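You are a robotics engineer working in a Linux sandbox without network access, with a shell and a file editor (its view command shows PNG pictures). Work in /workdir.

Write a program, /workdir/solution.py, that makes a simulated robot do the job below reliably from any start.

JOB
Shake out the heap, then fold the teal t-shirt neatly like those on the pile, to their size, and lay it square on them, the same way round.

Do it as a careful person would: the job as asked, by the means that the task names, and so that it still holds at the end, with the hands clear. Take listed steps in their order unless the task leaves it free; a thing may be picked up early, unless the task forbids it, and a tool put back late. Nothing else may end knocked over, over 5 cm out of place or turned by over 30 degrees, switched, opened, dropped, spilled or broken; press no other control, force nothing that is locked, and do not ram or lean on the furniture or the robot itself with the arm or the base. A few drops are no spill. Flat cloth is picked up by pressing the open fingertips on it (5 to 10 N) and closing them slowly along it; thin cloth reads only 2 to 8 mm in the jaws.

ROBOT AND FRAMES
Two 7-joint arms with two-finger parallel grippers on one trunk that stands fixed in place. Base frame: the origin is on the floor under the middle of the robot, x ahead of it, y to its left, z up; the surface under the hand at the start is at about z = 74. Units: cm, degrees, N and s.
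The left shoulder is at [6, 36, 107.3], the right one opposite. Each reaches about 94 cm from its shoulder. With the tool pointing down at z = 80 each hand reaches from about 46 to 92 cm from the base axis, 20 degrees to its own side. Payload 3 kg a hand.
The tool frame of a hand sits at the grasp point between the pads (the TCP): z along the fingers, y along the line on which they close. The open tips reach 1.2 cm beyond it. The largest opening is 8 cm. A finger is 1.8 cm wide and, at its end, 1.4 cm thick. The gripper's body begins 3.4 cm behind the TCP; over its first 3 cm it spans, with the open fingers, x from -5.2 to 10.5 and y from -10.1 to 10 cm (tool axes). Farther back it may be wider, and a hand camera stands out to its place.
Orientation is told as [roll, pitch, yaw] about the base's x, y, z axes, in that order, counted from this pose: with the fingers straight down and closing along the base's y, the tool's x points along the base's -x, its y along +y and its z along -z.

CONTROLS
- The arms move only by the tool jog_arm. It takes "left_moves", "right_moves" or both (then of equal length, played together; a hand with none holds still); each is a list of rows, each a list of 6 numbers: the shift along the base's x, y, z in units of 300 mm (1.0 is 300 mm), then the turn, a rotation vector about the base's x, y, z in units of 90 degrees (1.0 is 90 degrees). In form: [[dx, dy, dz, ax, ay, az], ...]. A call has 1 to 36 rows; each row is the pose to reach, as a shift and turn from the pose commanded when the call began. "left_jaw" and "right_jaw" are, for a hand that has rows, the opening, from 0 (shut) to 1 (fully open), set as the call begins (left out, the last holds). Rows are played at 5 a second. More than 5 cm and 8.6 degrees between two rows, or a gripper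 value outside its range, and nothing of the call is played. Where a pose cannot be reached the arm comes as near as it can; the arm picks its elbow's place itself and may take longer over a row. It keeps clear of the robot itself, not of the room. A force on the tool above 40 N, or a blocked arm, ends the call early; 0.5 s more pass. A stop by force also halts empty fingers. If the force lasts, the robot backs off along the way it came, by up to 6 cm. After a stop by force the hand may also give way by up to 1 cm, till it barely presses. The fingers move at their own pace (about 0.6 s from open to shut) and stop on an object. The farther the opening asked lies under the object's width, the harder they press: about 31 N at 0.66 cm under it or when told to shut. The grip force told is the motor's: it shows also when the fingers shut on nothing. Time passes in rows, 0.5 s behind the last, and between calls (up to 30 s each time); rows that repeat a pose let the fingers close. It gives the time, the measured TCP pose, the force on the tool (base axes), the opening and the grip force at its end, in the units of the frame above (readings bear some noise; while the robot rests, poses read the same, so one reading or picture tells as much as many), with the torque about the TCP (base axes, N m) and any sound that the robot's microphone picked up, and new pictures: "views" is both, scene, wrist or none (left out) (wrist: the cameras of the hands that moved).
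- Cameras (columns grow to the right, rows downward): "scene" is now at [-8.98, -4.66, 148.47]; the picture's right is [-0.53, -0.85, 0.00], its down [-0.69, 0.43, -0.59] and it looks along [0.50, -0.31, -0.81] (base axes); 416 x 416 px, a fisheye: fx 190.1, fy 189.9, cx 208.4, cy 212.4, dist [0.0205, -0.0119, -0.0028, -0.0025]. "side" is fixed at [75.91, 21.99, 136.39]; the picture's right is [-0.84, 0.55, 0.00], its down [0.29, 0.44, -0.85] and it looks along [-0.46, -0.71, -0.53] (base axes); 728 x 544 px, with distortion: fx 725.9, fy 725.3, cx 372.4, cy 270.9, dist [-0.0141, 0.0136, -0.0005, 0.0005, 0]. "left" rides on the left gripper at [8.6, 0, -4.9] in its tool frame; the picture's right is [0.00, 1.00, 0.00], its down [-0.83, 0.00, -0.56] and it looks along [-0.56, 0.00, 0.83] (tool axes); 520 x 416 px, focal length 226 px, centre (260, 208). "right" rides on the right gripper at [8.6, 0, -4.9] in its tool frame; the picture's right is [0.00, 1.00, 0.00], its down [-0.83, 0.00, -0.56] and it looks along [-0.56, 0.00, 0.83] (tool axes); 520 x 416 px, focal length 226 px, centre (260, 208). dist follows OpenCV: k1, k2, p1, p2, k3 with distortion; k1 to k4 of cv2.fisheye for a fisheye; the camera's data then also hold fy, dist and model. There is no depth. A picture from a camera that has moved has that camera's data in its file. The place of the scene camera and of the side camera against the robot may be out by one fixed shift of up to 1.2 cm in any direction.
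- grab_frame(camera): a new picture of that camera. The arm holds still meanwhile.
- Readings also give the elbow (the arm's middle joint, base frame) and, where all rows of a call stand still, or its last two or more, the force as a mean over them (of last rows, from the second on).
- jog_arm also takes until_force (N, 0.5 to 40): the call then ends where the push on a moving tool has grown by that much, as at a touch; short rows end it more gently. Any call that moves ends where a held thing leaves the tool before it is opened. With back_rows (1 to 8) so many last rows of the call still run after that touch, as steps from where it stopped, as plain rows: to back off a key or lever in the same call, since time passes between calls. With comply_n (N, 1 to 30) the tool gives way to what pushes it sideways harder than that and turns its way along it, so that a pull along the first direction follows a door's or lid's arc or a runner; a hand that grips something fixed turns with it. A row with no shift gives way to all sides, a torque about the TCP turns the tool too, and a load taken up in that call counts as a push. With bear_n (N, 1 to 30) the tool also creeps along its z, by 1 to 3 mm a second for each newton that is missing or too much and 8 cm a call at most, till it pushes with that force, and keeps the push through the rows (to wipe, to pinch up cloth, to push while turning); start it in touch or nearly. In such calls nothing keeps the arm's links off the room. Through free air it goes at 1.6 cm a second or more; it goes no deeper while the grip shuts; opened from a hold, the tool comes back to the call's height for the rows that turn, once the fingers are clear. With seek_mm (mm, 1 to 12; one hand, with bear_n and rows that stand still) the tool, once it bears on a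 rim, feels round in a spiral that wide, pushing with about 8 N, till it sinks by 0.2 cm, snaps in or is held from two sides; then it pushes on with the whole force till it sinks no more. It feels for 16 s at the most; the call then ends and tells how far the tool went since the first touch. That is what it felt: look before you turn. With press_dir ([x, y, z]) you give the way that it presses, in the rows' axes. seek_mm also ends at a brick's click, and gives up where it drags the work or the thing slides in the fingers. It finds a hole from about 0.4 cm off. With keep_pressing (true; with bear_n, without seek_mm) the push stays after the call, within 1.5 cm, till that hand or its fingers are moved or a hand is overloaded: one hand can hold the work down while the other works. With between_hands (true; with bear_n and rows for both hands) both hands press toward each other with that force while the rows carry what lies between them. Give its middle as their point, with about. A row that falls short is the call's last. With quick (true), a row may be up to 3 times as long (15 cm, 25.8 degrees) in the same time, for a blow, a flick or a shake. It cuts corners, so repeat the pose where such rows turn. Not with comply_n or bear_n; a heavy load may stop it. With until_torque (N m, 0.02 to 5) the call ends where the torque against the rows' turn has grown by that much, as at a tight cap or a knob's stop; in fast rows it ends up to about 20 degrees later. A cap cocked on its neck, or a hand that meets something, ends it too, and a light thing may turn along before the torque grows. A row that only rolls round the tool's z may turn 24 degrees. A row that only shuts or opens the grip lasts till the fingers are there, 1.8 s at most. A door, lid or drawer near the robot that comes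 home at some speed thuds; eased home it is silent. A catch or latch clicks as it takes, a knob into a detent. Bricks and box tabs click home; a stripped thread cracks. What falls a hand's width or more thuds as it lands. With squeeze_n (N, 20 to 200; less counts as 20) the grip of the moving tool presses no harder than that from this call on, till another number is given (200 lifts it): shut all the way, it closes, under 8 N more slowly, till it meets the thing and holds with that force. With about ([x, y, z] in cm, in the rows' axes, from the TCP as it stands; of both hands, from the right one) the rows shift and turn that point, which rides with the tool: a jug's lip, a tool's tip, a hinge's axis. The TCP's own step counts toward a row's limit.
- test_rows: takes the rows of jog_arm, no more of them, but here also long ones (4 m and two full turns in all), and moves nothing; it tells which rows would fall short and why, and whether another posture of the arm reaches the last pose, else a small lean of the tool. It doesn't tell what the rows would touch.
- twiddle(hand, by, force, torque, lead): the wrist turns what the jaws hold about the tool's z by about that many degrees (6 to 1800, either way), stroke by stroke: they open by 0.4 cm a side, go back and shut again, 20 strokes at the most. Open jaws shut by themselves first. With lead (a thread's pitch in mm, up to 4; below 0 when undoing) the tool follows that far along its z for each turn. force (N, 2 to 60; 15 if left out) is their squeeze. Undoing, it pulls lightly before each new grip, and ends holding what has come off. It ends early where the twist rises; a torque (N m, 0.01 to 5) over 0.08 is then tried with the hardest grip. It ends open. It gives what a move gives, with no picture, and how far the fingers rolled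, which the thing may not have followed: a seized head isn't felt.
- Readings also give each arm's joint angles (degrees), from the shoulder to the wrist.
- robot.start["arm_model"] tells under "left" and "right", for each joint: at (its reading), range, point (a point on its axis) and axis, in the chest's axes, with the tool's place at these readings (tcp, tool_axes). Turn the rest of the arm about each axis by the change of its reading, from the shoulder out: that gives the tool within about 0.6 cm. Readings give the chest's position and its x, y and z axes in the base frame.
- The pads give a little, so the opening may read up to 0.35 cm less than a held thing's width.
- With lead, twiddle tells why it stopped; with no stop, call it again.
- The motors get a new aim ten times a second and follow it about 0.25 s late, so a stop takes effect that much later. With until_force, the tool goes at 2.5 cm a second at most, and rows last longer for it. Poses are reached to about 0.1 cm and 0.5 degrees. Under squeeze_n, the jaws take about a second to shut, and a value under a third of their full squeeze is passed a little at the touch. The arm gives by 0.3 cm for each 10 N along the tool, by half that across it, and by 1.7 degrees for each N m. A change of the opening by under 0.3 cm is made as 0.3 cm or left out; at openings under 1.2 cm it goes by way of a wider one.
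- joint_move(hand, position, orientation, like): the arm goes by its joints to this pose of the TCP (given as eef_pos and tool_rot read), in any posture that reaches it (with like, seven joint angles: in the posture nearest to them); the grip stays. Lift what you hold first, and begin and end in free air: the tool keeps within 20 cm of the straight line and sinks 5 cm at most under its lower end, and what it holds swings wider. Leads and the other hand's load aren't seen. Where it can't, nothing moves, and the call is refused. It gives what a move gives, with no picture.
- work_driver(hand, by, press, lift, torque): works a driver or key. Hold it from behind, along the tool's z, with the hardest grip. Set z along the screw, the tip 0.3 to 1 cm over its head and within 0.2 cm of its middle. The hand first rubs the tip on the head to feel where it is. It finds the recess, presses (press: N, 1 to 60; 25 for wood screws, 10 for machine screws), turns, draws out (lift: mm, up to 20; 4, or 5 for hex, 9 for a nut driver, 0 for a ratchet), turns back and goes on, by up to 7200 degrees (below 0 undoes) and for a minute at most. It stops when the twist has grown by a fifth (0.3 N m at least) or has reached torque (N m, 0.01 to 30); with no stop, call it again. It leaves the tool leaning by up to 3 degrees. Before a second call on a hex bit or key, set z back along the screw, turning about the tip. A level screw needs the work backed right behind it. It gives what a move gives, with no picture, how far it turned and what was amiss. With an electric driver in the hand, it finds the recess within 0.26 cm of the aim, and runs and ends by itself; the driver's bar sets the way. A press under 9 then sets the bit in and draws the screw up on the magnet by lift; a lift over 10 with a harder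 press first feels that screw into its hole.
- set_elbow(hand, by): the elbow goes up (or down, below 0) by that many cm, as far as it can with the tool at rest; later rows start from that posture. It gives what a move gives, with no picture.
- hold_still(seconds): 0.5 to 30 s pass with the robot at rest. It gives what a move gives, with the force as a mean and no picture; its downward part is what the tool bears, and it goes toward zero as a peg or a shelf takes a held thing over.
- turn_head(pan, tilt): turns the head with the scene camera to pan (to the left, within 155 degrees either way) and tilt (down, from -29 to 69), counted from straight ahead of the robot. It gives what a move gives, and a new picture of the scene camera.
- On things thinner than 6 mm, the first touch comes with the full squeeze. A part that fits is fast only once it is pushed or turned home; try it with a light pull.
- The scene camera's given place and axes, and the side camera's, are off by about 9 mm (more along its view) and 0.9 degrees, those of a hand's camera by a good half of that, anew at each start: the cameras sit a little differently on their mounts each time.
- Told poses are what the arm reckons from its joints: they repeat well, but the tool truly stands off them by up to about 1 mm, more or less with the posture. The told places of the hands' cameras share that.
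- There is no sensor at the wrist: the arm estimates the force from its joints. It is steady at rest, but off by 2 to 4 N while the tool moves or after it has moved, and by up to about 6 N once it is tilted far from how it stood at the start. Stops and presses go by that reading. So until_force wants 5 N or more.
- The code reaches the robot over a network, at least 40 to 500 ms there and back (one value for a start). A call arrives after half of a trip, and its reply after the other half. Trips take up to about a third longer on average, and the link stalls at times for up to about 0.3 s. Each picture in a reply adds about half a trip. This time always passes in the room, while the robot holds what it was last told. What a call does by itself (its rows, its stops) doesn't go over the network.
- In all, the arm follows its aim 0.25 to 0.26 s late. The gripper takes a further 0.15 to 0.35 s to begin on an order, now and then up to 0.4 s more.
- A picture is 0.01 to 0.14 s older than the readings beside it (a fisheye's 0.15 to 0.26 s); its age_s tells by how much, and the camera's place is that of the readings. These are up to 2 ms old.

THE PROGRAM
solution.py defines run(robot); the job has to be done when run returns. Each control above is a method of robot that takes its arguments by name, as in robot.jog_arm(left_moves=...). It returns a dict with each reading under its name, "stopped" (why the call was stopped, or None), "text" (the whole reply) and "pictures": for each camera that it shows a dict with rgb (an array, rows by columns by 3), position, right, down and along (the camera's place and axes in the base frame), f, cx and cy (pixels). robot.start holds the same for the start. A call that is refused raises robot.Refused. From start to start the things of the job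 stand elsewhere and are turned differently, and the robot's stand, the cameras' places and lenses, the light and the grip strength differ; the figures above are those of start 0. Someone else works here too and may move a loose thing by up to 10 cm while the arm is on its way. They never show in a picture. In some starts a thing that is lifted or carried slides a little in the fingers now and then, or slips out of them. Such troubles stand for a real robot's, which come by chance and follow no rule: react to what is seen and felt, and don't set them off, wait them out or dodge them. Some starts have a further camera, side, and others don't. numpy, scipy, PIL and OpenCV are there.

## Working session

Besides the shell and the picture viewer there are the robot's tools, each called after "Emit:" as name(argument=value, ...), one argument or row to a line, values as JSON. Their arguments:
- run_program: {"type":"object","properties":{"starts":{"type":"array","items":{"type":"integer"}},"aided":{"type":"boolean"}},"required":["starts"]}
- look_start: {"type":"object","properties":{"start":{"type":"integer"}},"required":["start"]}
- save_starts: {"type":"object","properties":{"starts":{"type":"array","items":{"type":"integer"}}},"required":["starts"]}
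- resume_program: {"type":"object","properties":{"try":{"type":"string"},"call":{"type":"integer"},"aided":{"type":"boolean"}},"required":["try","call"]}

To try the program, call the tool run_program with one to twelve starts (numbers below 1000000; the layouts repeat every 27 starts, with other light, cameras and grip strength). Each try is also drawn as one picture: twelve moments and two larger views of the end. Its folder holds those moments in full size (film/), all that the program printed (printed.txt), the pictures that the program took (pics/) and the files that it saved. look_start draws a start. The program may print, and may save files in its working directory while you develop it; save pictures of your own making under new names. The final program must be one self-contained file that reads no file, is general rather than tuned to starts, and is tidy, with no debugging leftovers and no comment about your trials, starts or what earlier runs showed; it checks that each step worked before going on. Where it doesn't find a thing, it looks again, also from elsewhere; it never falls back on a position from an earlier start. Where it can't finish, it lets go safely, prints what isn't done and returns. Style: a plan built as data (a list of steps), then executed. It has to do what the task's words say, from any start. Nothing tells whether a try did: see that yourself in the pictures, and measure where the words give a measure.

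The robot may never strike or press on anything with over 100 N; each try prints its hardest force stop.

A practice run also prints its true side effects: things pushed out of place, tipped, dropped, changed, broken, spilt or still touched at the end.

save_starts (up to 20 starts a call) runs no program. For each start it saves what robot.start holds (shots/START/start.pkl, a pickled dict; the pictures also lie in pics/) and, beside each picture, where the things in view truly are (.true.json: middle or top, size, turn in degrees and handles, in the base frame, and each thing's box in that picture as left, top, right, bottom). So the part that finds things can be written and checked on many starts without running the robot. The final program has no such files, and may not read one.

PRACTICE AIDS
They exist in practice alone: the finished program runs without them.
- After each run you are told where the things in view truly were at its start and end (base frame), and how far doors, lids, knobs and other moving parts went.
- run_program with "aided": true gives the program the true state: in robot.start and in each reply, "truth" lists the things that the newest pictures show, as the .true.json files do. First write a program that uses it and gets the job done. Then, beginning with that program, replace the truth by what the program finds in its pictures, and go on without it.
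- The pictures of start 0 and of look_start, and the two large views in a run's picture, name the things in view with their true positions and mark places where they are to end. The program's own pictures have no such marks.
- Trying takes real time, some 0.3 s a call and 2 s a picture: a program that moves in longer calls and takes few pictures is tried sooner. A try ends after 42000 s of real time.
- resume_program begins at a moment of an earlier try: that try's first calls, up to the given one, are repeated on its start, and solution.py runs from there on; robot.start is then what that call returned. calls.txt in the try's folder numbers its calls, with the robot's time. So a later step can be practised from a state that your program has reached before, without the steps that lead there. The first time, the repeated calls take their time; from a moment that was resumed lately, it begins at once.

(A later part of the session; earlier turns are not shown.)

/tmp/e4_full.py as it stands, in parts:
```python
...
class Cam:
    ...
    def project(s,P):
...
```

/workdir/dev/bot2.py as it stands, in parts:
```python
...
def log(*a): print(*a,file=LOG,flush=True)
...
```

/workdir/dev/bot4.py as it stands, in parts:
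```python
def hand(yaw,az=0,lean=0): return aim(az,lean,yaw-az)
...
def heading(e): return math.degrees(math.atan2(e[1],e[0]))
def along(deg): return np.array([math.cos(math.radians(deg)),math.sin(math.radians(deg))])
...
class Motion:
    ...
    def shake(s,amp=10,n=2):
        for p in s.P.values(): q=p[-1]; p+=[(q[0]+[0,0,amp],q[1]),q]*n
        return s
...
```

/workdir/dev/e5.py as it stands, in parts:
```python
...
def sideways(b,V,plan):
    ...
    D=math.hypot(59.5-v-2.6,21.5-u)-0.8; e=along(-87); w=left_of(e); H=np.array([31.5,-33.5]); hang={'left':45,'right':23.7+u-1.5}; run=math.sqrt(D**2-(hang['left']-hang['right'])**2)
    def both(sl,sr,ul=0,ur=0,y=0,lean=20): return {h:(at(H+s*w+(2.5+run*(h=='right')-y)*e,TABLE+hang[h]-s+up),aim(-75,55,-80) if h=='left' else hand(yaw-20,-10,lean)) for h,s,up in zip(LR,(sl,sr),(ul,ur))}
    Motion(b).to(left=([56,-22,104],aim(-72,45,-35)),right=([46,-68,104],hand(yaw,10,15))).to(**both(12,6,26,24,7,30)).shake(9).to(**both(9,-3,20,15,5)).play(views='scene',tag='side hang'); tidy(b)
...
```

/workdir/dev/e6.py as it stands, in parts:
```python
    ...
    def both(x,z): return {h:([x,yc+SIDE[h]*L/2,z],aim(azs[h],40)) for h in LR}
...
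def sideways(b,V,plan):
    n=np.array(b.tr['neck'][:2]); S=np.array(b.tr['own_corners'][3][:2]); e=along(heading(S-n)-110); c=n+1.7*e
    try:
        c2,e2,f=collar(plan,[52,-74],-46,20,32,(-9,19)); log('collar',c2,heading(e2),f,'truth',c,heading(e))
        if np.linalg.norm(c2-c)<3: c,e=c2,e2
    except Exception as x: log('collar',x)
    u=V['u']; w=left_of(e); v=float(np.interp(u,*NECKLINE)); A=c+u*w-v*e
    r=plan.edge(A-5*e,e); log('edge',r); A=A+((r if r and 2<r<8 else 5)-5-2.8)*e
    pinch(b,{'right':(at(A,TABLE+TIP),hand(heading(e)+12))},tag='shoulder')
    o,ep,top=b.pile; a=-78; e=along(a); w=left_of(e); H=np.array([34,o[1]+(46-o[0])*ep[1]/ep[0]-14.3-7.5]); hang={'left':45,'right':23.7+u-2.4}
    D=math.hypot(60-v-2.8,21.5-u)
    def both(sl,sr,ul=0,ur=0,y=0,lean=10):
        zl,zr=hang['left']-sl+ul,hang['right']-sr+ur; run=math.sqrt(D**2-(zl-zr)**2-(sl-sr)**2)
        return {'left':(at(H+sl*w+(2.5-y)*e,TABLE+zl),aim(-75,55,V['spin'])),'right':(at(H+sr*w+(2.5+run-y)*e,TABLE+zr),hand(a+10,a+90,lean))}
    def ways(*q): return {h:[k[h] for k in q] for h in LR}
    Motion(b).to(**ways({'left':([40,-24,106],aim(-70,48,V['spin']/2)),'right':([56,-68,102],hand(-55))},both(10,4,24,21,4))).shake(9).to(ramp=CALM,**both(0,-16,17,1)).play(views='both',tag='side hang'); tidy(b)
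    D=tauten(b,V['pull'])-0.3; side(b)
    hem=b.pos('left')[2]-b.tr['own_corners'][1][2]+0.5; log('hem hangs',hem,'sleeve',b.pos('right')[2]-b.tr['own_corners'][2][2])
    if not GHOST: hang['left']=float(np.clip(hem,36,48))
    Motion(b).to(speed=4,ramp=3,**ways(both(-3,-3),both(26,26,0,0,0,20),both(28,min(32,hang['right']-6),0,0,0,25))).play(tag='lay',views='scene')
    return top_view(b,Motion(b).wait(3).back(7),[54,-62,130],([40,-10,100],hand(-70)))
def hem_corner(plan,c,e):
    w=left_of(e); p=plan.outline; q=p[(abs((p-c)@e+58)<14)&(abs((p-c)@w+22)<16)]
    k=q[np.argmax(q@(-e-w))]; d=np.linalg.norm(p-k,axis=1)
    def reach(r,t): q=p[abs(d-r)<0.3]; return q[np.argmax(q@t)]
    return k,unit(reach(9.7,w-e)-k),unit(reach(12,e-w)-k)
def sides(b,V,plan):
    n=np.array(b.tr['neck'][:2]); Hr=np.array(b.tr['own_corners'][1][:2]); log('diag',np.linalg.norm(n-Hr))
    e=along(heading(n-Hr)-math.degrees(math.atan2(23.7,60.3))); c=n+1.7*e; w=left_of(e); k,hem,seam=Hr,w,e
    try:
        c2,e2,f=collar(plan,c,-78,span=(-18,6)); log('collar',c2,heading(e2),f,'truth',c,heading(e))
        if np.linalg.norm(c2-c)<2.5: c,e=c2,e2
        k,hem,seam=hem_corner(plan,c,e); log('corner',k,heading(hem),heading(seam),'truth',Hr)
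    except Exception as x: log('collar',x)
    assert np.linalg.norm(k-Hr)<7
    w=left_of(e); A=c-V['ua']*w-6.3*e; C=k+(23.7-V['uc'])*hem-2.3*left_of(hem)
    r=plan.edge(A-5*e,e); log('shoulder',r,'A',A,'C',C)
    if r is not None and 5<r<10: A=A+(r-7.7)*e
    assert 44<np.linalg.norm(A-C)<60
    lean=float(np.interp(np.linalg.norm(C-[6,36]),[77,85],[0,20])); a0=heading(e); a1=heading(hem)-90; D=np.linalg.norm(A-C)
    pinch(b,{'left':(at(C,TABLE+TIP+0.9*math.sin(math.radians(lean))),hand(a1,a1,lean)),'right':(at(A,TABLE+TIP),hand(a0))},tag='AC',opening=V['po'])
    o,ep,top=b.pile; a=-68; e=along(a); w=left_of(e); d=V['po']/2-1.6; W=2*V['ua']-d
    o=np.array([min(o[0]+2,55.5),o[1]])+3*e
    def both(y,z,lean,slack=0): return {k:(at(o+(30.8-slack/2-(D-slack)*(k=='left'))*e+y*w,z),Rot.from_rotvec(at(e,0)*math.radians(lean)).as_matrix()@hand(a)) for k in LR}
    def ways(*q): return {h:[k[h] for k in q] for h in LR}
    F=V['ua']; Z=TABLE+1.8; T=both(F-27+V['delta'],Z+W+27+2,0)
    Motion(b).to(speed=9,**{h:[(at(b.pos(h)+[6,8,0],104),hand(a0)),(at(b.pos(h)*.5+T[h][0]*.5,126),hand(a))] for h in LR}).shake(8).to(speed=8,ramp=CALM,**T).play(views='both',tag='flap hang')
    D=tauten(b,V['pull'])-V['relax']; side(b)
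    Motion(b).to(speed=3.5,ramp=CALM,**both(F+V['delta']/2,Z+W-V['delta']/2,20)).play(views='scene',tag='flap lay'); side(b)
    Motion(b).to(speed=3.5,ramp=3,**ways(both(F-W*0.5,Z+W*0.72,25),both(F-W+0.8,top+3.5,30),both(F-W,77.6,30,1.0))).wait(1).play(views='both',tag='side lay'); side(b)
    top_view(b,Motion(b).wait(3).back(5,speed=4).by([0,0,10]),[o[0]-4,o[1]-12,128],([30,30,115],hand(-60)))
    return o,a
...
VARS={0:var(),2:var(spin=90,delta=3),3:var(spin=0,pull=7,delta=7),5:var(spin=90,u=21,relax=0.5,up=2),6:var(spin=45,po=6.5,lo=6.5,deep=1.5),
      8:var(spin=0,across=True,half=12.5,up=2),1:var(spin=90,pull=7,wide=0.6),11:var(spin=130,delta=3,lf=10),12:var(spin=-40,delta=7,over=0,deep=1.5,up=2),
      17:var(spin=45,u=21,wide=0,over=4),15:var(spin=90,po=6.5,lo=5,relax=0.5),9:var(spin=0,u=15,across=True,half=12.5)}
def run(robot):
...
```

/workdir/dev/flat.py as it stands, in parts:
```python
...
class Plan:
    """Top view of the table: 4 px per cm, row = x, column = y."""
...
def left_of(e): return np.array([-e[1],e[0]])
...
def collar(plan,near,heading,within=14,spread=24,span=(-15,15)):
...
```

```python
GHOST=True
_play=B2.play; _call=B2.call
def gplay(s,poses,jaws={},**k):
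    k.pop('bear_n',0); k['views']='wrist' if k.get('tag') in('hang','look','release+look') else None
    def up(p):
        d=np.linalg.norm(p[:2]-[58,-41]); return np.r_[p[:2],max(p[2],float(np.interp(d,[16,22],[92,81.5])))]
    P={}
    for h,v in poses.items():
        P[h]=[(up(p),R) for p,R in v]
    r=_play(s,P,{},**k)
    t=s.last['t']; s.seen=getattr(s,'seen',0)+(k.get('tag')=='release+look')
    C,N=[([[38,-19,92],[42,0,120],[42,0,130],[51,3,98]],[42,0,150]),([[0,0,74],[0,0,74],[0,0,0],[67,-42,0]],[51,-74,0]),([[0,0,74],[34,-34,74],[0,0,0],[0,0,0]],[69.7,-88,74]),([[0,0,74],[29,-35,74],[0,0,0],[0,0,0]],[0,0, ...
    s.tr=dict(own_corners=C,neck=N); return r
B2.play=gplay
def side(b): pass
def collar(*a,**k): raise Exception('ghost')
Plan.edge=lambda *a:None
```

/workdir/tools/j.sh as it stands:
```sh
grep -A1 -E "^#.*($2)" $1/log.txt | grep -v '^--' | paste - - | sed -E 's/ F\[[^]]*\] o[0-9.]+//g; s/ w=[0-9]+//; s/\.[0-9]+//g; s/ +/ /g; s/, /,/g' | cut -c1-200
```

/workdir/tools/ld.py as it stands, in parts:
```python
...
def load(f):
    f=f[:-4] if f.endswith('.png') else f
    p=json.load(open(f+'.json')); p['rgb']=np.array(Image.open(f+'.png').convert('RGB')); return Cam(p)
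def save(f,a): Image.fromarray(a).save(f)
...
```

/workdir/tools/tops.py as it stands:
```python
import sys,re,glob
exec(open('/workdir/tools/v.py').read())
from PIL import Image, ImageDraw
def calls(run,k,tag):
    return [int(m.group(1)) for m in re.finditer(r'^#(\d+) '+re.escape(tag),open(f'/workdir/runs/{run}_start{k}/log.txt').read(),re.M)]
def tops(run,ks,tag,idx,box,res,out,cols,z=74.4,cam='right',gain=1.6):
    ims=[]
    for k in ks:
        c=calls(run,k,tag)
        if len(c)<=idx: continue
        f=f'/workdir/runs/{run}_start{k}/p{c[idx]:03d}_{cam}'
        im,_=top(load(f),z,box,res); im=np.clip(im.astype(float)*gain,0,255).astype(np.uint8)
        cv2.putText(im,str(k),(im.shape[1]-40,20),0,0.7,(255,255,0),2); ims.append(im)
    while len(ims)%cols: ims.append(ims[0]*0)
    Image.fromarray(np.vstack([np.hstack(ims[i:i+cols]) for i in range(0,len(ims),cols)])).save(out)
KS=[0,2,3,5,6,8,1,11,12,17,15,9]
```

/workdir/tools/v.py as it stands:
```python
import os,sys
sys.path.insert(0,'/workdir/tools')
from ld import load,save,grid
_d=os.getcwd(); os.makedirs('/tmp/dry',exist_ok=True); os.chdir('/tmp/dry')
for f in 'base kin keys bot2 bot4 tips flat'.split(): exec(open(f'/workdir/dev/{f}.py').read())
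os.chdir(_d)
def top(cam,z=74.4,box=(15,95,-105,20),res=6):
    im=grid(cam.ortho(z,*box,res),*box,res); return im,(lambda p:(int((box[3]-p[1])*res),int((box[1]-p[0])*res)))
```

```bash
cd /workdir; python - <<'E'
s=open('dev/e6.py').read()
s=s.replace("def both(sl,sr,ul=0,ur=0,y=0,lean=10):","def both(sl,sr,ul=0,ur=0,y=0,lean=20):")
s=s.replace("hand(a+10,a+90,lean))}","hand(a+10,-35,lean))}")
s=s.replace("both(10,4,24,21,4))).shake(9)","both(9,-2,21,14,6,30))).shake(9)")
s=s.replace("both(26,26,0,0,0,20),both(28,min(32,hang['right']-6),0,0,0,25)","both(26,26,0,0,0,25),both(28,min(32,hang['right']-6),0,0,0,28)")
s=s.replace("T=both(F-27+V['delta'],Z+W+27+2,0)","T=both(F-29+V['delta'],Z+W+29,0)")
s=s.replace("both(F+V['delta']/2,Z+W-V['delta']/2,20)","both(F+V['delta'],Z+W,25)")
open('dev/e6.py','w').write(s)
E
./mk.sh dev/base.py dev/kin.py dev/keys.py dev/bot2.py dev/bot4.py dev/tips.py dev/flat.py dev/e6.py dev/ghost.py; python tools/fake.py 17 1 11 3 5 9; grep -E "SHORT|^start|Error" /tmp/dry/log.txt | cut -c1-120 | head -40
```

```text
start 17 {'u': 21, 'spin': 45, 'up': 3, 'deep': 3, 'pull': 5, 'relax': 0, 'ua': 14.2, 'uc': 13.5, 'po': 8, 'delta': 5, '
start 1 {'u': 18, 'spin': 90, 'up': 3, 'deep': 3, 'pull': 7, 'relax': 0, 'ua': 14.2, 'uc': 13.5, 'po': 8, 'delta': 5, 'a
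start 11 {'u': 18, 'spin': 130, 'up': 3, 'deep': 3, 'pull': 5, 'relax': 0, 'ua': 14.2, 'uc': 13.5, 'po': 8, 'delta': 3, 
start 3 {'u': 18, 'spin': 0, 'up': 3, 'deep': 3, 'pull': 7, 'relax': 0, 'ua': 14.2, 'uc': 13.5, 'po': 8, 'delta': 7, 'ac
start 5 {'u': 21, 'spin': 90, 'up': 2, 'deep': 3, 'pull': 5, 'relax': 0.5, 'ua': 14.2, 'uc': 13.5, 'po': 8, 'delta': 5, 
start 9 {'u': 15, 'spin': 0, 'up': 3, 'deep': 3, 'pull': 5, 'relax': 0, 'ua': 14.2, 'uc': 13.5, 'po': 8, 'delta': 5, 'ac
```

Emit:
run_program(
  starts=[11,3,1,17,12],
  aided=true,
)

```text
start 11: the program ran to its end; ended at 95 s after 34 calls; force stops 0; side effects: none; picture: runs/021_start11/film.png
truly, at the start (base frame, cm): teal t-shirt middle [58.0, -39.7, 78.4], its own corners (two of the hem, then the upper outer ends) [[48.6, -40.5, 74.4], [59.1, -37.9, 74.2], [50.0, -52.3, 75.2], [51.1, -33.8, 74.1]], the middle of its top edge [68.9, -42.9, 74.5], 12% lying open; folded teal t-shirt middle [47.9, -11.8, 76.9], turned -94.0 degrees; folded teal t-shirt middle [49.6, -12.0, 74.9], turned -96.0 degrees
truly, at the end (base frame, cm): teal t-shirt middle [58.0, -39.7, 78.4], its own corners (two of the hem, then the upper outer ends) [[48.6, -40.5, 74.4], [59.1, -37.9, 74.2], [50.0, -52.3, 75.2], [51.1, -33.8, 74.1]], the middle of its top edge [68.9, -42.9, 74.5], 12% lying open; folded teal t-shirt middle [47.9, -11.8, 76.9], turned -94.0 degrees; folded teal t-shirt middle [49.6, -12.0, 74.9], turned -96.0 degrees

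start 3: the program ran to its end; ended at 95 s after 34 calls; force stops 0; side effects: none; picture: runs/021_start3/film.png
truly, at the start (base frame, cm): teal t-shirt middle [58.0, -39.7, 78.4], its own corners (two of the hem, then the upper outer ends) [[48.6, -40.5, 74.4], [59.1, -37.9, 74.2], [50.0, -52.3, 75.2], [51.1, -33.8, 74.1]], the middle of its top edge [68.9, -42.9, 74.5], 12% lying open; folded teal t-shirt middle [55.4, -7.1, 76.9], turned -95.0 degrees; folded teal t-shirt middle [57.1, -7.4, 74.9], turned -97.0 degrees
truly, at the end (base frame, cm): teal t-shirt middle [58.0, -39.7, 78.4], its own corners (two of the hem, then the upper outer ends) [[48.6, -40.5, 74.4], [59.1, -37.9, 74.2], [50.1, -52.4, 75.2], [51.1, -33.8, 74.1]], the middle of its top edge [68.9, -42.9, 74.5], 12% lying open; folded teal t-shirt middle [55.4, -7.1, 76.9], turned -95.0 degrees; folded teal t-shirt middle [57.1, -7.4, 74.9], turned -97.0 degrees

start 1: the program ran to its end; ended at 97 s after 35 calls; force stops 0; side effects: none; picture: runs/021_start1/film.png
truly, at the start (base frame, cm): teal t-shirt middle [58.0, -39.7, 78.4], its own corners (two of the hem, then the upper outer ends) [[48.6, -40.5, 74.4], [59.1, -37.9, 74.2], [50.0, -52.3, 75.2], [51.1, -33.8, 74.1]], the middle of its top edge [68.9, -42.9, 74.5], 12% lying open; folded teal t-shirt middle [43.2, -10.6, 76.9], turned -89.0 degrees; folded teal t-shirt middle [44.9, -10.1, 74.9], turned -91.0 degrees
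truly, at the end (base frame, cm): teal t-shirt middle [58.0, -39.7, 78.4], its own corners (two of the hem, then the upper outer ends) [[48.6, -40.5, 74.4], [59.1, -37.9, 74.2], [50.0, -52.3, 75.2], [51.1, -33.8, 74.1]], the middle of its top edge [68.9, -42.9, 74.5], 12% lying open; folded teal t-shirt middle [43.2, -10.6, 76.9], turned -89.0 degrees; folded teal t-shirt middle [44.9, -10.1, 74.9], turned -91.0 degrees

start 17: the program ran to its end; ended at 99 s after 34 calls; force stops 0; side effects: none; picture: runs/021_start17/film.png
truly, at the start (base frame, cm): teal t-shirt middle [58.0, -39.7, 78.4], its own corners (two of the hem, then the upper outer ends) [[48.6, -40.5, 74.4], [59.1, -37.9, 74.2], [50.0, -52.3, 75.2], [51.1, -33.8, 74.1]], the middle of its top edge [68.9, -42.9, 74.5], 12% lying open; folded teal t-shirt middle [57.9, -9.8, 76.9], turned -99.0 degrees; folded teal t-shirt middle [59.5, -9.8, 74.9], turned -101.0 degrees
truly, at the end (base frame, cm): teal t-shirt middle [58.0, -39.7, 78.4], its own corners (two of the hem, then the upper outer ends) [[48.6, -40.5, 74.4], [59.1, -37.9, 74.2], [50.0, -52.3, 75.2], [51.1, -33.8, 74.1]], the middle of its top edge [68.9, -42.9, 74.5], 12% lying open; folded teal t-shirt middle [57.9, -9.8, 76.9], turned -99.0 degrees; folded teal t-shirt middle [59.5, -9.8, 74.9], turned -101.0 degrees

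start 12: the program ran to its end; ended at 98 s after 34 calls; force stops 0; side effects: none; picture: runs/021_start12/film.png
truly, at the start (base frame, cm): teal t-shirt middle [58.0, -39.7, 78.4], its own corners (two of the hem, then the upper outer ends) [[48.6, -40.5, 74.4], [59.1, -37.9, 74.2], [50.0, -52.3, 75.2], [51.1, -33.8, 74.1]], the middle of its top edge [68.9, -42.9, 74.5], 12% lying open; folded teal t-shirt middle [52.9, -11.3, 76.9], turned -87.0 degrees; folded teal t-shirt middle [54.5, -10.6, 74.9], turned -90.0 degrees
truly, at the end (base frame, cm): teal t-shirt middle [58.0, -39.7, 78.4], its own corners (two of the hem, then the upper outer ends) [[48.6, -40.5, 74.4], [59.1, -37.9, 74.2], [50.0, -52.3, 75.2], [51.1, -33.8, 74.1]], the middle of its top edge [68.9, -42.9, 74.5], 12% lying open; folded teal t-shirt middle [52.9, -11.3, 76.9], turned -87.0 degrees; folded teal t-shirt middle [54.5, -10.6, 74.9], turned -90.0 degrees
```

```bash
cd /workdir; grep -i -E "short|Error|stop|clear" runs/021_start*/log.txt | cut -c1-330; for k in 11 1; do sh tools/j.sh runs/021_start$k "stretch|lay|side hang|flap|length hang|near"; done
```

```text
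runs/021_start17/log.txt:    ['left hand out of reach, approached as far as the arm can: row 13 (row 13: the arm is stretched; short by 0.8 cm and 2.0 degrees)']
#3 tip near t=6 | l [62,-9,100] | r [50,-51,91]	 J [9,56,30,58,31,90,-112] e[ 35. 27. 119.] [10,1,-29,142,1,36,-110] e[ 15. -39. 139.]
#10 stretch t=23 | l [66,-18,125] | r [65,-88,125]	 J [18,32,32,63,-2,50,-23] e[ 26. 25. 130.] [104,-34,-131,67,-15,49,-15] e[ 18. -56. 130.]
#11 lay t=26 | l [36,-17,92] | r [36,-88,92]	 J [45,21,16,135,5,-15,-12] e[ 18. 21. 134.] [52,-37,-116,132,0,3,-57] e[ -2. -58. 130.]
#13 shoulder near t=32 | l [36,-17,92] | r [59,-57,91]	 J [45,21,16,135,5,-15,-12] e[ 17. 21. 134.] [21,23,-44,119,23,45,-2] e[ 25. -35. 134.]
#16 side hang t=39 | l [34,-35,136] | r [29,-87,130]	 J [61,15,8,78,6,31,118] e[ 13. 21. 135.] [11,-26,-64,98,-17,73,16] e[ -3. -45. 137.]
#18 lay t=45 | l [61,-30,91] | r [76,-81,81]	 J [29,60,33,71,33,6,58] e[ 31. 17. 117.] [124,-70,-143,63,-58,31,63] e[ 28. -60. 111.]
#20 AC near t=52 | l [44,-34,91] | r [54,-86,81]	 J [41,58,35,59,-30,62,-5] e[ 26. 12. 118.] [100,-56,-137,86,-44,55,55] e[ 17. -64. 120.]
#23 flap hang t=60 | l [31,1,130] | r [51,-47,130]	 J [10,-25,31,105,13,97,-27] e[ -2. 33. 139.] [86,32,-124,96,27,101,30] e[ 14. -23. 136.]
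#25 flap lay t=66 | l [57,14,101] | r [78,-36,101]	 J [-6,-0,30,132,-32,34,-18] e[ 13. 32. 139.] [47,41,-61,97,63,51,30] e[ 28. -23. 128.]
#26 side lay t=69 | l [31,3,81] | r [51,-47,92]	 J [8,18,48,147,-78,44,57] e[ 20. 28. 136.] [62,-7,-73,151,60,10,-2] e[ 12. -41. 139.]
#28 length near t=77 | l [61,-11,81] | r [41,-19,81]	 J [46,52,-9,76,16,55,-127] e[ 28. 15. 120.] [32,9,-5,160,6,3,-1] e[ 17. -30. 137.]
#31 length hang t=83 | l [69,-2,116] | r [67,-24,116]	 J [53,20,-25,88,5,47,-66] e[ 20. 24. 134.] [41,-1,-30,115,-0,40,-76] e[ 13. -35. 139.]
#32 length lay t=88 | l [33,0,81] | r [31,-21,81]	 J [65,14,-8,151,15,4,-52] e[ 14. 22. 136.] [55,-1,-25,171,7,15,-64] e[ 13. -33. 139.]
#3 tip near t=6 | l [62,-9,100] | r [50,-51,92]	 J [9,56,30,58,31,90,-112] e[ 35. 27. 119.] [12,1,-32,142,1,36,-110] e[ 15. -38. 139.]
#10 stretch t=23 | l [65,-18,125] | r [66,-88,125]	 J [17,32,33,64,-2,50,-23] e[ 26. 25. 130.] [103,-34,-131,67,-15,49,-16] e[ 17. -56. 130.]
#11 lay t=26 | l [36,-17,92] | r [36,-88,92]	 J [46,20,15,136,5,-16,-11] e[ 17. 21. 134.] [53,-37,-117,132,0,3,-57] e[ -1. -58. 130.]
#13 shoulder near t=33 | l [36,-17,92] | r [59,-57,91]	 J [46,20,15,135,5,-16,-11] e[ 17. 21. 134.] [20,23,-43,119,23,45,-2] e[ 25. -35. 134.]
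#16 side hang t=39 | l [34,-34,136] | r [29,-86,130]	 J [41,15,30,81,-1,30,83] e[ 15. 23. 136.] [10,-29,-61,100,-20,74,18] e[ -4. -45. 137.]
#18 lay t=46 | l [61,-28,91] | r [76,-80,81]	 J [17,65,44,77,-8,3,47] e[ 34. 21. 115.] [124,-69,-143,65,-59,31,65] e[ 28. -60. 112.]
#20 AC near t=52 | l [44,-34,92] | r [54,-86,81]	 J [35,64,49,58,-45,67,-0] e[ 28. 13. 116.] [100,-56,-136,86,-44,54,54] e[ 17. -64. 120.]
#23 flap hang t=60 | l [28,3,130] | r [48,-45,130]	 J [-4,-38,37,109,22,101,-37] e[ -8. 30. 136.] [91,38,-130,101,28,103,28] e[ 12. -21. 135.]
#25 flap lay t=66 | l [54,16,101] | r [75,-34,101]	 J [-40,-14,65,140,-10,29,-34] e[ 7. 27. 139.] [57,41,-69,103,66,51,29] e[ 25. -21. 129.]
#26 side lay t=70 | l [26,4,81] | r [46,-45,92]	 J [-33,-34,112,160,9,13,4] e[ -7. 18. 132.] [100,23,-111,157,88,36,-17] e[ 12. -25. 137.]
#29 length near t=78 | l [56,-10,81] | r [36,-18,81]	 J [36,44,5,91,3,47,-119] e[ 28. 19. 124.] [128,49,-76,158,91,43,-49] e[ -3. -11. 126.]
#32 length hang t=85 | l [63,0,116] | r [64,-21,116]	 J [34,7,-2,104,-10,44,-52] e[ 16. 29. 138.] [124,16,-114,120,25,42,-95] e[ 9. -27. 139.]
#33 length lay t=90 | l [27,0,81] | r [27,-22,81]	 J [46,11,13,153,22,13,-51] e[ 14. 25. 137.] [132,21,-91,167,53,42,-102] e[ 5. -22. 137.]
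```

```bash
cd /workdir; grep -B2 "out of reach" runs/021_start17/log.txt | head -1 | cut -c1-200; sed -i "s/17:var(spin=45,u=21,wide=0,over=4)/17:var(spin=45,u=21,wide=0,over=0)/; s/12:var(spin=-40,delta=7,over=0/12:var(spin=-40,delta=7,over=4/; s/11:var(spin=130/11:var(spin=110/" dev/e6.py; ./mk.sh dev/base.py dev/kin.py dev/keys.py dev/bot2.py dev/bot4.py dev/tips.py dev/flat.py dev/e6.py; grep -n "^GHOST" solution.py; python - <<'E'
exec(open('/workdir/tools/tops.py').read())
src=open('/workdir/dev/e6.py').read(); exec(src[src.index('def hem_corner'):src.index('def sides')])
p=Plan(load('/workdir/runs/020_start17/p018_right'),74.45,(np.array([57.9,-9.8]),along(-9),77.8)); c,e,f=collar(p,[56,-93],-78,span=(-18,6)); print(c,heading(e),f); k,h,s=hem_corner(p,c,e); print(k,heading(h),heading(s))
E
grep -A2 "^#18" runs/020_start17/log.txt | tail -1
```

```text
#31 length hang t=86.3 w=7  | l [81.3, -2.9, 115.75] F[-0.4, -0.1, 0.9] o7.99 | r [78.5, -23.65, 116.34] F[2.4, 0.6, 2.3] o7.99
126:GHOST=False
[ 56.22674714 -92.99757202] -80.03226846691817 0.16522385474386564
[ 39.5  -34.25] -14.743562836470735 -109.17900802581072
    T [[45.7, -43.3, 74.6], [40.9, -33.0, 74.2], [34.4, -83.8, 75.0], [51.3, -76.0, 74.6]] neck [56.8, -91.4, 74.2] open 0.54 top 78.9
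```

Emit:
run_program(
  starts=[0,2,3,5,6,8,1,11,12,17,15,9],
  aided=true,
)

```text
start 0: the program ran to its end; ended at 134 s after 44 calls; force stops 0; side effects: none; picture: runs/022_start0/film.png
truly, at the start (base frame, cm): teal t-shirt middle [58.0, -39.7, 78.4], its own corners (two of the hem, then the upper outer ends) [[48.6, -40.5, 74.4], [59.1, -37.9, 74.2], [50.0, -52.3, 75.2], [51.1, -33.8, 74.1]], the middle of its top edge [68.9, -42.9, 74.5], 12% lying open; folded teal t-shirt middle [53.8, -6.5, 76.9], turned -87.0 degrees; folded teal t-shirt middle [55.4, -5.8, 74.9], turned -90.0 degrees
truly, at the end (base frame, cm): teal t-shirt middle [53.7, -6.8, 79.2], its own corners (two of the hem, then the upper outer ends) [[65.3, 2.2, 78.3], [65.7, -16.0, 79.0], [64.7, -9.5, 78.5], [66.4, -5.4, 78.1]], the middle of its top edge [72.0, -4.6, 78.1], 33% lying open; folded teal t-shirt middle [53.8, -6.5, 76.9], turned -87.0 degrees; folded teal t-shirt middle [55.4, -5.8, 74.9], turned -90.0 degrees

start 2: the program ran to its end; ended at 116 s after 41 calls; force stops 0; side effects: none; picture: runs/022_start2/film.png
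truly, at the start (base frame, cm): teal t-shirt middle [58.0, -39.7, 78.4], its own corners (two of the hem, then the upper outer ends) [[48.6, -40.5, 74.4], [59.1, -37.9, 74.2], [50.0, -52.3, 75.2], [51.1, -33.8, 74.1]], the middle of its top edge [68.9, -42.9, 74.5], 12% lying open; folded teal t-shirt middle [47.5, -12.5, 76.9], turned -89.0 degrees; folded teal t-shirt middle [49.2, -12.0, 74.9], turned -92.0 degrees
truly, at the end (base frame, cm): teal t-shirt middle [46.6, -13.1, 78.9], its own corners (two of the hem, then the upper outer ends) [[61.0, -3.2, 79.4], [58.6, -26.7, 76.2], [55.8, -13.9, 78.5], [59.7, -8.3, 78.6]], the middle of its top edge [65.0, -11.9, 78.1], 33% lying open; folded teal t-shirt middle [47.5, -12.5, 76.9], turned -89.0 degrees; folded teal t-shirt middle [49.2, -12.0, 74.9], turned -92.0 degrees

start 3: the program ran to its end; ended at 122 s after 42 calls; force stops 0; side effects: none; picture: runs/022_start3/film.png
truly, at the start (base frame, cm): teal t-shirt middle [58.0, -39.7, 78.4], its own corners (two of the hem, then the upper outer ends) [[48.6, -40.5, 74.4], [59.1, -37.9, 74.2], [50.0, -52.3, 75.2], [51.1, -33.8, 74.1]], the middle of its top edge [68.9, -42.9, 74.5], 12% lying open; folded teal t-shirt middle [55.4, -7.1, 76.9], turned -95.0 degrees; folded teal t-shirt middle [57.1, -7.4, 74.9], turned -97.0 degrees
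truly, at the end (base frame, cm): teal t-shirt middle [55.0, -6.9, 79.0], its own corners (two of the hem, then the upper outer ends) [[67.9, 4.3, 79.8], [67.1, -21.2, 78.6], [64.6, -10.5, 78.4], [65.7, -0.4, 79.8]], the middle of its top edge [74.1, -6.8, 78.1], 34% lying open; folded teal t-shirt middle [55.4, -7.1, 76.9], turned -95.0 degrees; folded teal t-shirt middle [57.1, -7.4, 74.9], turned -97.0 degrees

start 5: the program ran to its end; ended at 77 s after 23 calls; force stops 0; side effects: none; picture: runs/022_start5/film.png
truly, at the start (base frame, cm): teal t-shirt middle [58.0, -39.7, 78.4], its own corners (two of the hem, then the upper outer ends) [[48.6, -40.5, 74.4], [59.1, -37.9, 74.2], [50.0, -52.3, 75.2], [51.1, -33.8, 74.1]], the middle of its top edge [68.9, -42.9, 74.5], 12% lying open; folded teal t-shirt middle [48.9, -7.8, 76.9], turned -88.0 degrees; folded teal t-shirt middle [50.5, -7.1, 74.9], turned -90.0 degrees; purple patch plug middle [56.5, 31.4, 74.6], turned 90.0 degrees
truly, at the end (base frame, cm): teal t-shirt middle [56.3, -52.8, 74.8], its own corners (two of the hem, then the upper outer ends) [[65.5, -29.6, 77.6], [33.6, -25.5, 74.4], [29.2, -78.1, 74.2], [74.6, -55.0, 74.1]], the middle of its top edge [66.5, -80.1, 74.2], 69% lying open; folded teal t-shirt middle [48.9, -7.8, 76.9], turned -88.0 degrees; folded teal t-shirt middle [50.5, -7.1, 74.9], turned -90.0 degrees
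EXC

start 6: the program ran to its end; ended at 117 s after 41 calls; force stops 0; side effects: none; picture: runs/022_start6/film.png
truly, at the start (base frame, cm): teal t-shirt middle [58.0, -39.7, 78.4], its own corners (two of the hem, then the upper outer ends) [[48.6, -40.5, 74.4], [59.1, -37.9, 74.2], [50.0, -52.3, 75.2], [51.1, -33.8, 74.1]], the middle of its top edge [68.9, -42.9, 74.5], 12% lying open; folded teal t-shirt middle [52.6, -7.5, 76.9], turned -88.0 degrees; folded teal t-shirt middle [54.3, -6.9, 74.9], turned -91.0 degrees
truly, at the end (base frame, cm): teal t-shirt middle [51.9, -7.9, 79.0], its own corners (two of the hem, then the upper outer ends) [[63.7, -0.6, 78.5], [64.5, -19.0, 79.1], [61.8, -10.9, 78.4], [64.5, -2.9, 78.5]], the middle of its top edge [70.3, -7.9, 78.1], 33% lying open; folded teal t-shirt middle [52.6, -7.5, 76.9], turned -88.0 degrees; folded teal t-shirt middle [54.3, -6.9, 74.9], turned -91.0 degrees

start 8: the program ran to its end; ended at 116 s after 41 calls; force stops 0; side effects: none; picture: runs/022_start8/film.png
truly, at the start (base frame, cm): teal t-shirt middle [58.0, -39.7, 78.4], its own corners (two of the hem, then the upper outer ends) [[48.6, -40.5, 74.4], [59.1, -37.9, 74.2], [50.0, -52.3, 75.2], [51.1, -33.8, 74.1]], the middle of its top edge [68.9, -42.9, 74.5], 12% lying open; folded teal t-shirt middle [54.0, -9.4, 76.9], turned -84.0 degrees; folded teal t-shirt middle [55.5, -8.2, 74.9], turned -87.0 degrees
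truly, at the end (base frame, cm): teal t-shirt middle [58.0, -9.1, 78.8], its own corners (two of the hem, then the upper outer ends) [[62.5, 6.2, 74.2], [63.6, -19.8, 78.8], [72.2, -20.5, 75.5], [63.0, 5.1, 79.5]], the middle of its top edge [75.0, -6.9, 74.8], 40% lying open; folded teal t-shirt middle [54.0, -9.4, 76.9], turned -84.0 degrees; folded teal t-shirt middle [55.5, -8.2, 74.9], turned -87.0 degrees

start 1: the program ran to its end; ended at 132 s after 45 calls; force stops 0; side effects: none; picture: runs/022_start1/film.png
truly, at the start (base frame, cm): teal t-shirt middle [58.0, -39.7, 78.4], its own corners (two of the hem, then the upper outer ends) [[48.6, -40.5, 74.4], [59.1, -37.9, 74.2], [50.0, -52.3, 75.2], [51.1, -33.8, 74.1]], the middle of its top edge [68.9, -42.9, 74.5], 12% lying open; folded teal t-shirt middle [43.2, -10.6, 76.9], turned -89.0 degrees; folded teal t-shirt middle [44.9, -10.1, 74.9], turned -91.0 degrees
truly, at the end (base frame, cm): teal t-shirt middle [43.8, -9.4, 79.0], its own corners (two of the hem, then the upper outer ends) [[54.4, 2.0, 78.2], [54.1, -21.5, 78.0], [58.5, -16.2, 78.4], [53.6, -4.5, 78.2]], the middle of its top edge [62.4, -7.3, 78.3], 35% lying open; folded teal t-shirt middle [43.2, -10.6, 76.9], turned -89.0 degrees; folded teal t-shirt middle [44.9, -10.1, 74.9], turned -91.0 degrees

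start 11: the program ran to its end; ended at 128 s after 44 calls; force stops 0; side effects: none; picture: runs/022_start11/film.png
truly, at the start (base frame, cm): teal t-shirt middle [58.0, -39.7, 78.4], its own corners (two of the hem, then the upper outer ends) [[48.6, -40.5, 74.4], [59.1, -37.9, 74.2], [50.0, -52.3, 75.2], [51.1, -33.8, 74.1]], the middle of its top edge [68.9, -42.9, 74.5], 12% lying open; folded teal t-shirt middle [47.9, -11.8, 76.9], turned -94.0 degrees; folded teal t-shirt middle [49.6, -12.0, 74.9], turned -96.0 degrees
truly, at the end (base frame, cm): teal t-shirt middle [46.5, -12.5, 79.2], its own corners (two of the hem, then the upper outer ends) [[59.3, -4.3, 78.6], [58.4, -26.1, 78.1], [55.4, -13.7, 78.5], [55.8, -10.9, 79.0]], the middle of its top edge [65.4, -12.8, 78.1], 32% lying open; folded teal t-shirt middle [47.9, -11.8, 76.9], turned -94.0 degrees; folded teal t-shirt middle [49.6, -12.0, 74.9], turned -96.0 degrees

start 12: the program ran to its end; ended at 61 s after 21 calls; force stops 0; side effects: none; picture: runs/022_start12/film.png
truly, at the start (base frame, cm): teal t-shirt middle [58.0, -39.7, 78.4], its own corners (two of the hem, then the upper outer ends) [[48.6, -40.5, 74.4], [59.1, -37.9, 74.2], [50.0, -52.3, 75.2], [51.1, -33.8, 74.1]], the middle of its top edge [68.9, -42.9, 74.5], 12% lying open; folded teal t-shirt middle [52.9, -11.3, 76.9], turned -87.0 degrees; folded teal t-shirt middle [54.5, -10.6, 74.9], turned -90.0 degrees
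truly, at the end (base frame, cm): teal t-shirt middle [56.9, -65.7, 74.9], its own corners (two of the hem, then the upper outer ends) [[66.5, -26.8, 75.1], [42.6, -35.2, 74.2], [38.4, -80.4, 76.1], [73.9, -80.6, 75.0]], the middle of its top edge [66.1, -93.7, 74.2], 64% lying open; folded teal t-shirt middle [52.9, -11.3, 76.9], turned -87.0 degrees; folded teal t-shirt middle [54.5, -10.6, 74.9], turned -90.0 degrees
EXC

start 17: the program ran to its end; ended at 127 s after 41 calls; force stops 0; side effects: none; picture: runs/022_start17/film.png
truly, at the start (base frame, cm): teal t-shirt middle [58.0, -39.7, 78.4], its own corners (two of the hem, then the upper outer ends) [[48.6, -40.5, 74.4], [59.1, -37.9, 74.2], [50.0, -52.3, 75.2], [51.1, -33.8, 74.1]], the middle of its top edge [68.9, -42.9, 74.5], 12% lying open; folded teal t-shirt middle [57.9, -9.8, 76.9], turned -99.0 degrees; folded teal t-shirt middle [59.5, -9.8, 74.9], turned -101.0 degrees
truly, at the end (base frame, cm): teal t-shirt middle [58.0, -10.1, 78.8], its own corners (two of the hem, then the upper outer ends) [[71.0, -1.4, 78.4], [66.1, -26.5, 75.3], [69.6, -16.5, 79.0], [68.9, -6.5, 78.6]], the middle of its top edge [76.5, -11.2, 78.0], 35% lying open; folded teal t-shirt middle [57.9, -9.8, 76.9], turned -99.0 degrees; folded teal t-shirt middle [59.5, -9.8, 74.9], turned -101.0 degrees

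start 15: the program ran to its end; ended at 127 s after 41 calls; force stops 0; side effects: none; picture: runs/022_start15/film.png
truly, at the start (base frame, cm): teal t-shirt middle [58.0, -39.7, 78.4], its own corners (two of the hem, then the upper outer ends) [[48.6, -40.5, 74.4], [59.1, -37.9, 74.2], [50.0, -52.3, 75.2], [51.1, -33.8, 74.1]], the middle of its top edge [68.9, -42.9, 74.5], 12% lying open; folded teal t-shirt middle [49.7, -12.7, 76.9], turned -86.0 degrees; folded teal t-shirt middle [51.2, -11.8, 74.9], turned -88.0 degrees
truly, at the end (base frame, cm): teal t-shirt middle [48.9, -13.0, 79.0], its own corners (two of the hem, then the upper outer ends) [[60.3, 2.2, 77.7], [58.9, -26.1, 78.6], [62.4, -21.1, 78.5], [60.5, -3.9, 78.1]], the middle of its top edge [67.0, -11.4, 78.1], 35% lying open; folded teal t-shirt middle [49.7, -12.7, 76.9], turned -86.0 degrees; folded teal t-shirt middle [51.2, -11.8, 74.9], turned -88.0 degrees

start 9: the program ran to its end; ended at 64 s after 22 calls; force stops 0; side effects: none; picture: runs/022_start9/film.png
truly, at the start (base frame, cm): teal t-shirt middle [58.0, -39.7, 78.4], its own corners (two of the hem, then the upper outer ends) [[48.6, -40.5, 74.4], [59.1, -37.9, 74.2], [50.0, -52.3, 75.2], [51.1, -33.8, 74.1]], the middle of its top edge [68.9, -42.9, 74.5], 12% lying open; folded teal t-shirt middle [45.4, -12.9, 76.9], turned -89.0 degrees; folded teal t-shirt middle [47.1, -12.3, 74.9], turned -91.0 degrees
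truly, at the end (base frame, cm): teal t-shirt middle [34.3, -74.1, 76.2], its own corners (two of the hem, then the upper outer ends) [[33.4, -46.0, 79.1], [31.6, -40.1, 74.2], [30.2, -82.1, 74.2], [44.3, -84.5, 74.1]], the middle of its top edge [36.0, -100.1, 75.7], 24% lying open; folded teal t-shirt middle [45.4, -12.9, 76.9], turned -89.0 degrees; folded teal t-shirt middle [47.1, -12.3, 74.9], turned -91.0 degrees
EXC
```

```bash
cd /workdir; cat >> tools/tops.py <<'E'
def finals(run,ks,out,tag='release+look',idx=-1,cols=4,res=8,z=79):
    ims=[]
    for k in ks:
        L=open(f'/workdir/runs/{run}_start{k}/log.txt').read(); c=calls(run,k,tag)
        if 'length lay' not in L: continue
        m=re.findall(r'P \[([-\d.]+), ([-\d.]+), [\d.]+\] ([-\d.]+)',L)[-1]; o=np.array(m[:2],float); e=along(float(m[2])+90); w=left_of(e)
        cam=load(f'/workdir/runs/{run}_start{k}/p{c[idx]:03d}_right')
        S,U=np.meshgrid(np.arange(26,-26,-1/res),np.arange(24,-24,-1/res),indexing='ij'); P=o+S[...,None]*e+U[...,None]*w
        uv=cam.project(np.concatenate([P,np.full(S.shape+(1,),z)],-1)).astype(np.float32); im=cv2.remap(cam.rgb,uv[...,0],uv[...,1],cv2.INTER_CUBIC)
        im=np.clip(255*(im/255.)**0.75,0,255).astype(np.uint8)
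        cv2.rectangle(im,(int((24-14.3)*res),int((26-18.6)*res)),(int((24+14.3)*res),int((26+18.6)*res)),(255,0,0),1)
        cv2.putText(im,str(k),(5,20),0,0.7,(255,255,0),2); ims.append(im)
    while len(ims)%cols: ims.append(ims[0]*0)
    Image.fromarray(np.vstack([np.hstack(ims[i:i+cols]) for i in range(0,len(ims),cols)])).save(out)
E
python - <<'E'
exec(open('/workdir/tools/tops.py').read())
finals('022',KS,'/tmp/m30.png',cols=3,res=10)
tops('022',KS,'release+look',1,(20,95,-105,-18),4.8,'/tmp/m31.png',4,gain=1.3)
tops('022',KS,'release+look',2,(20,92,-62,22),6,'/tmp/m32.png',3,z=76.5,gain=1.5)
tops('022',KS,'release+look',0,(20,82,-105,-20),4.8,'/tmp/m33.png',4,gain=1.3)
E
```

```text
(no output)
```

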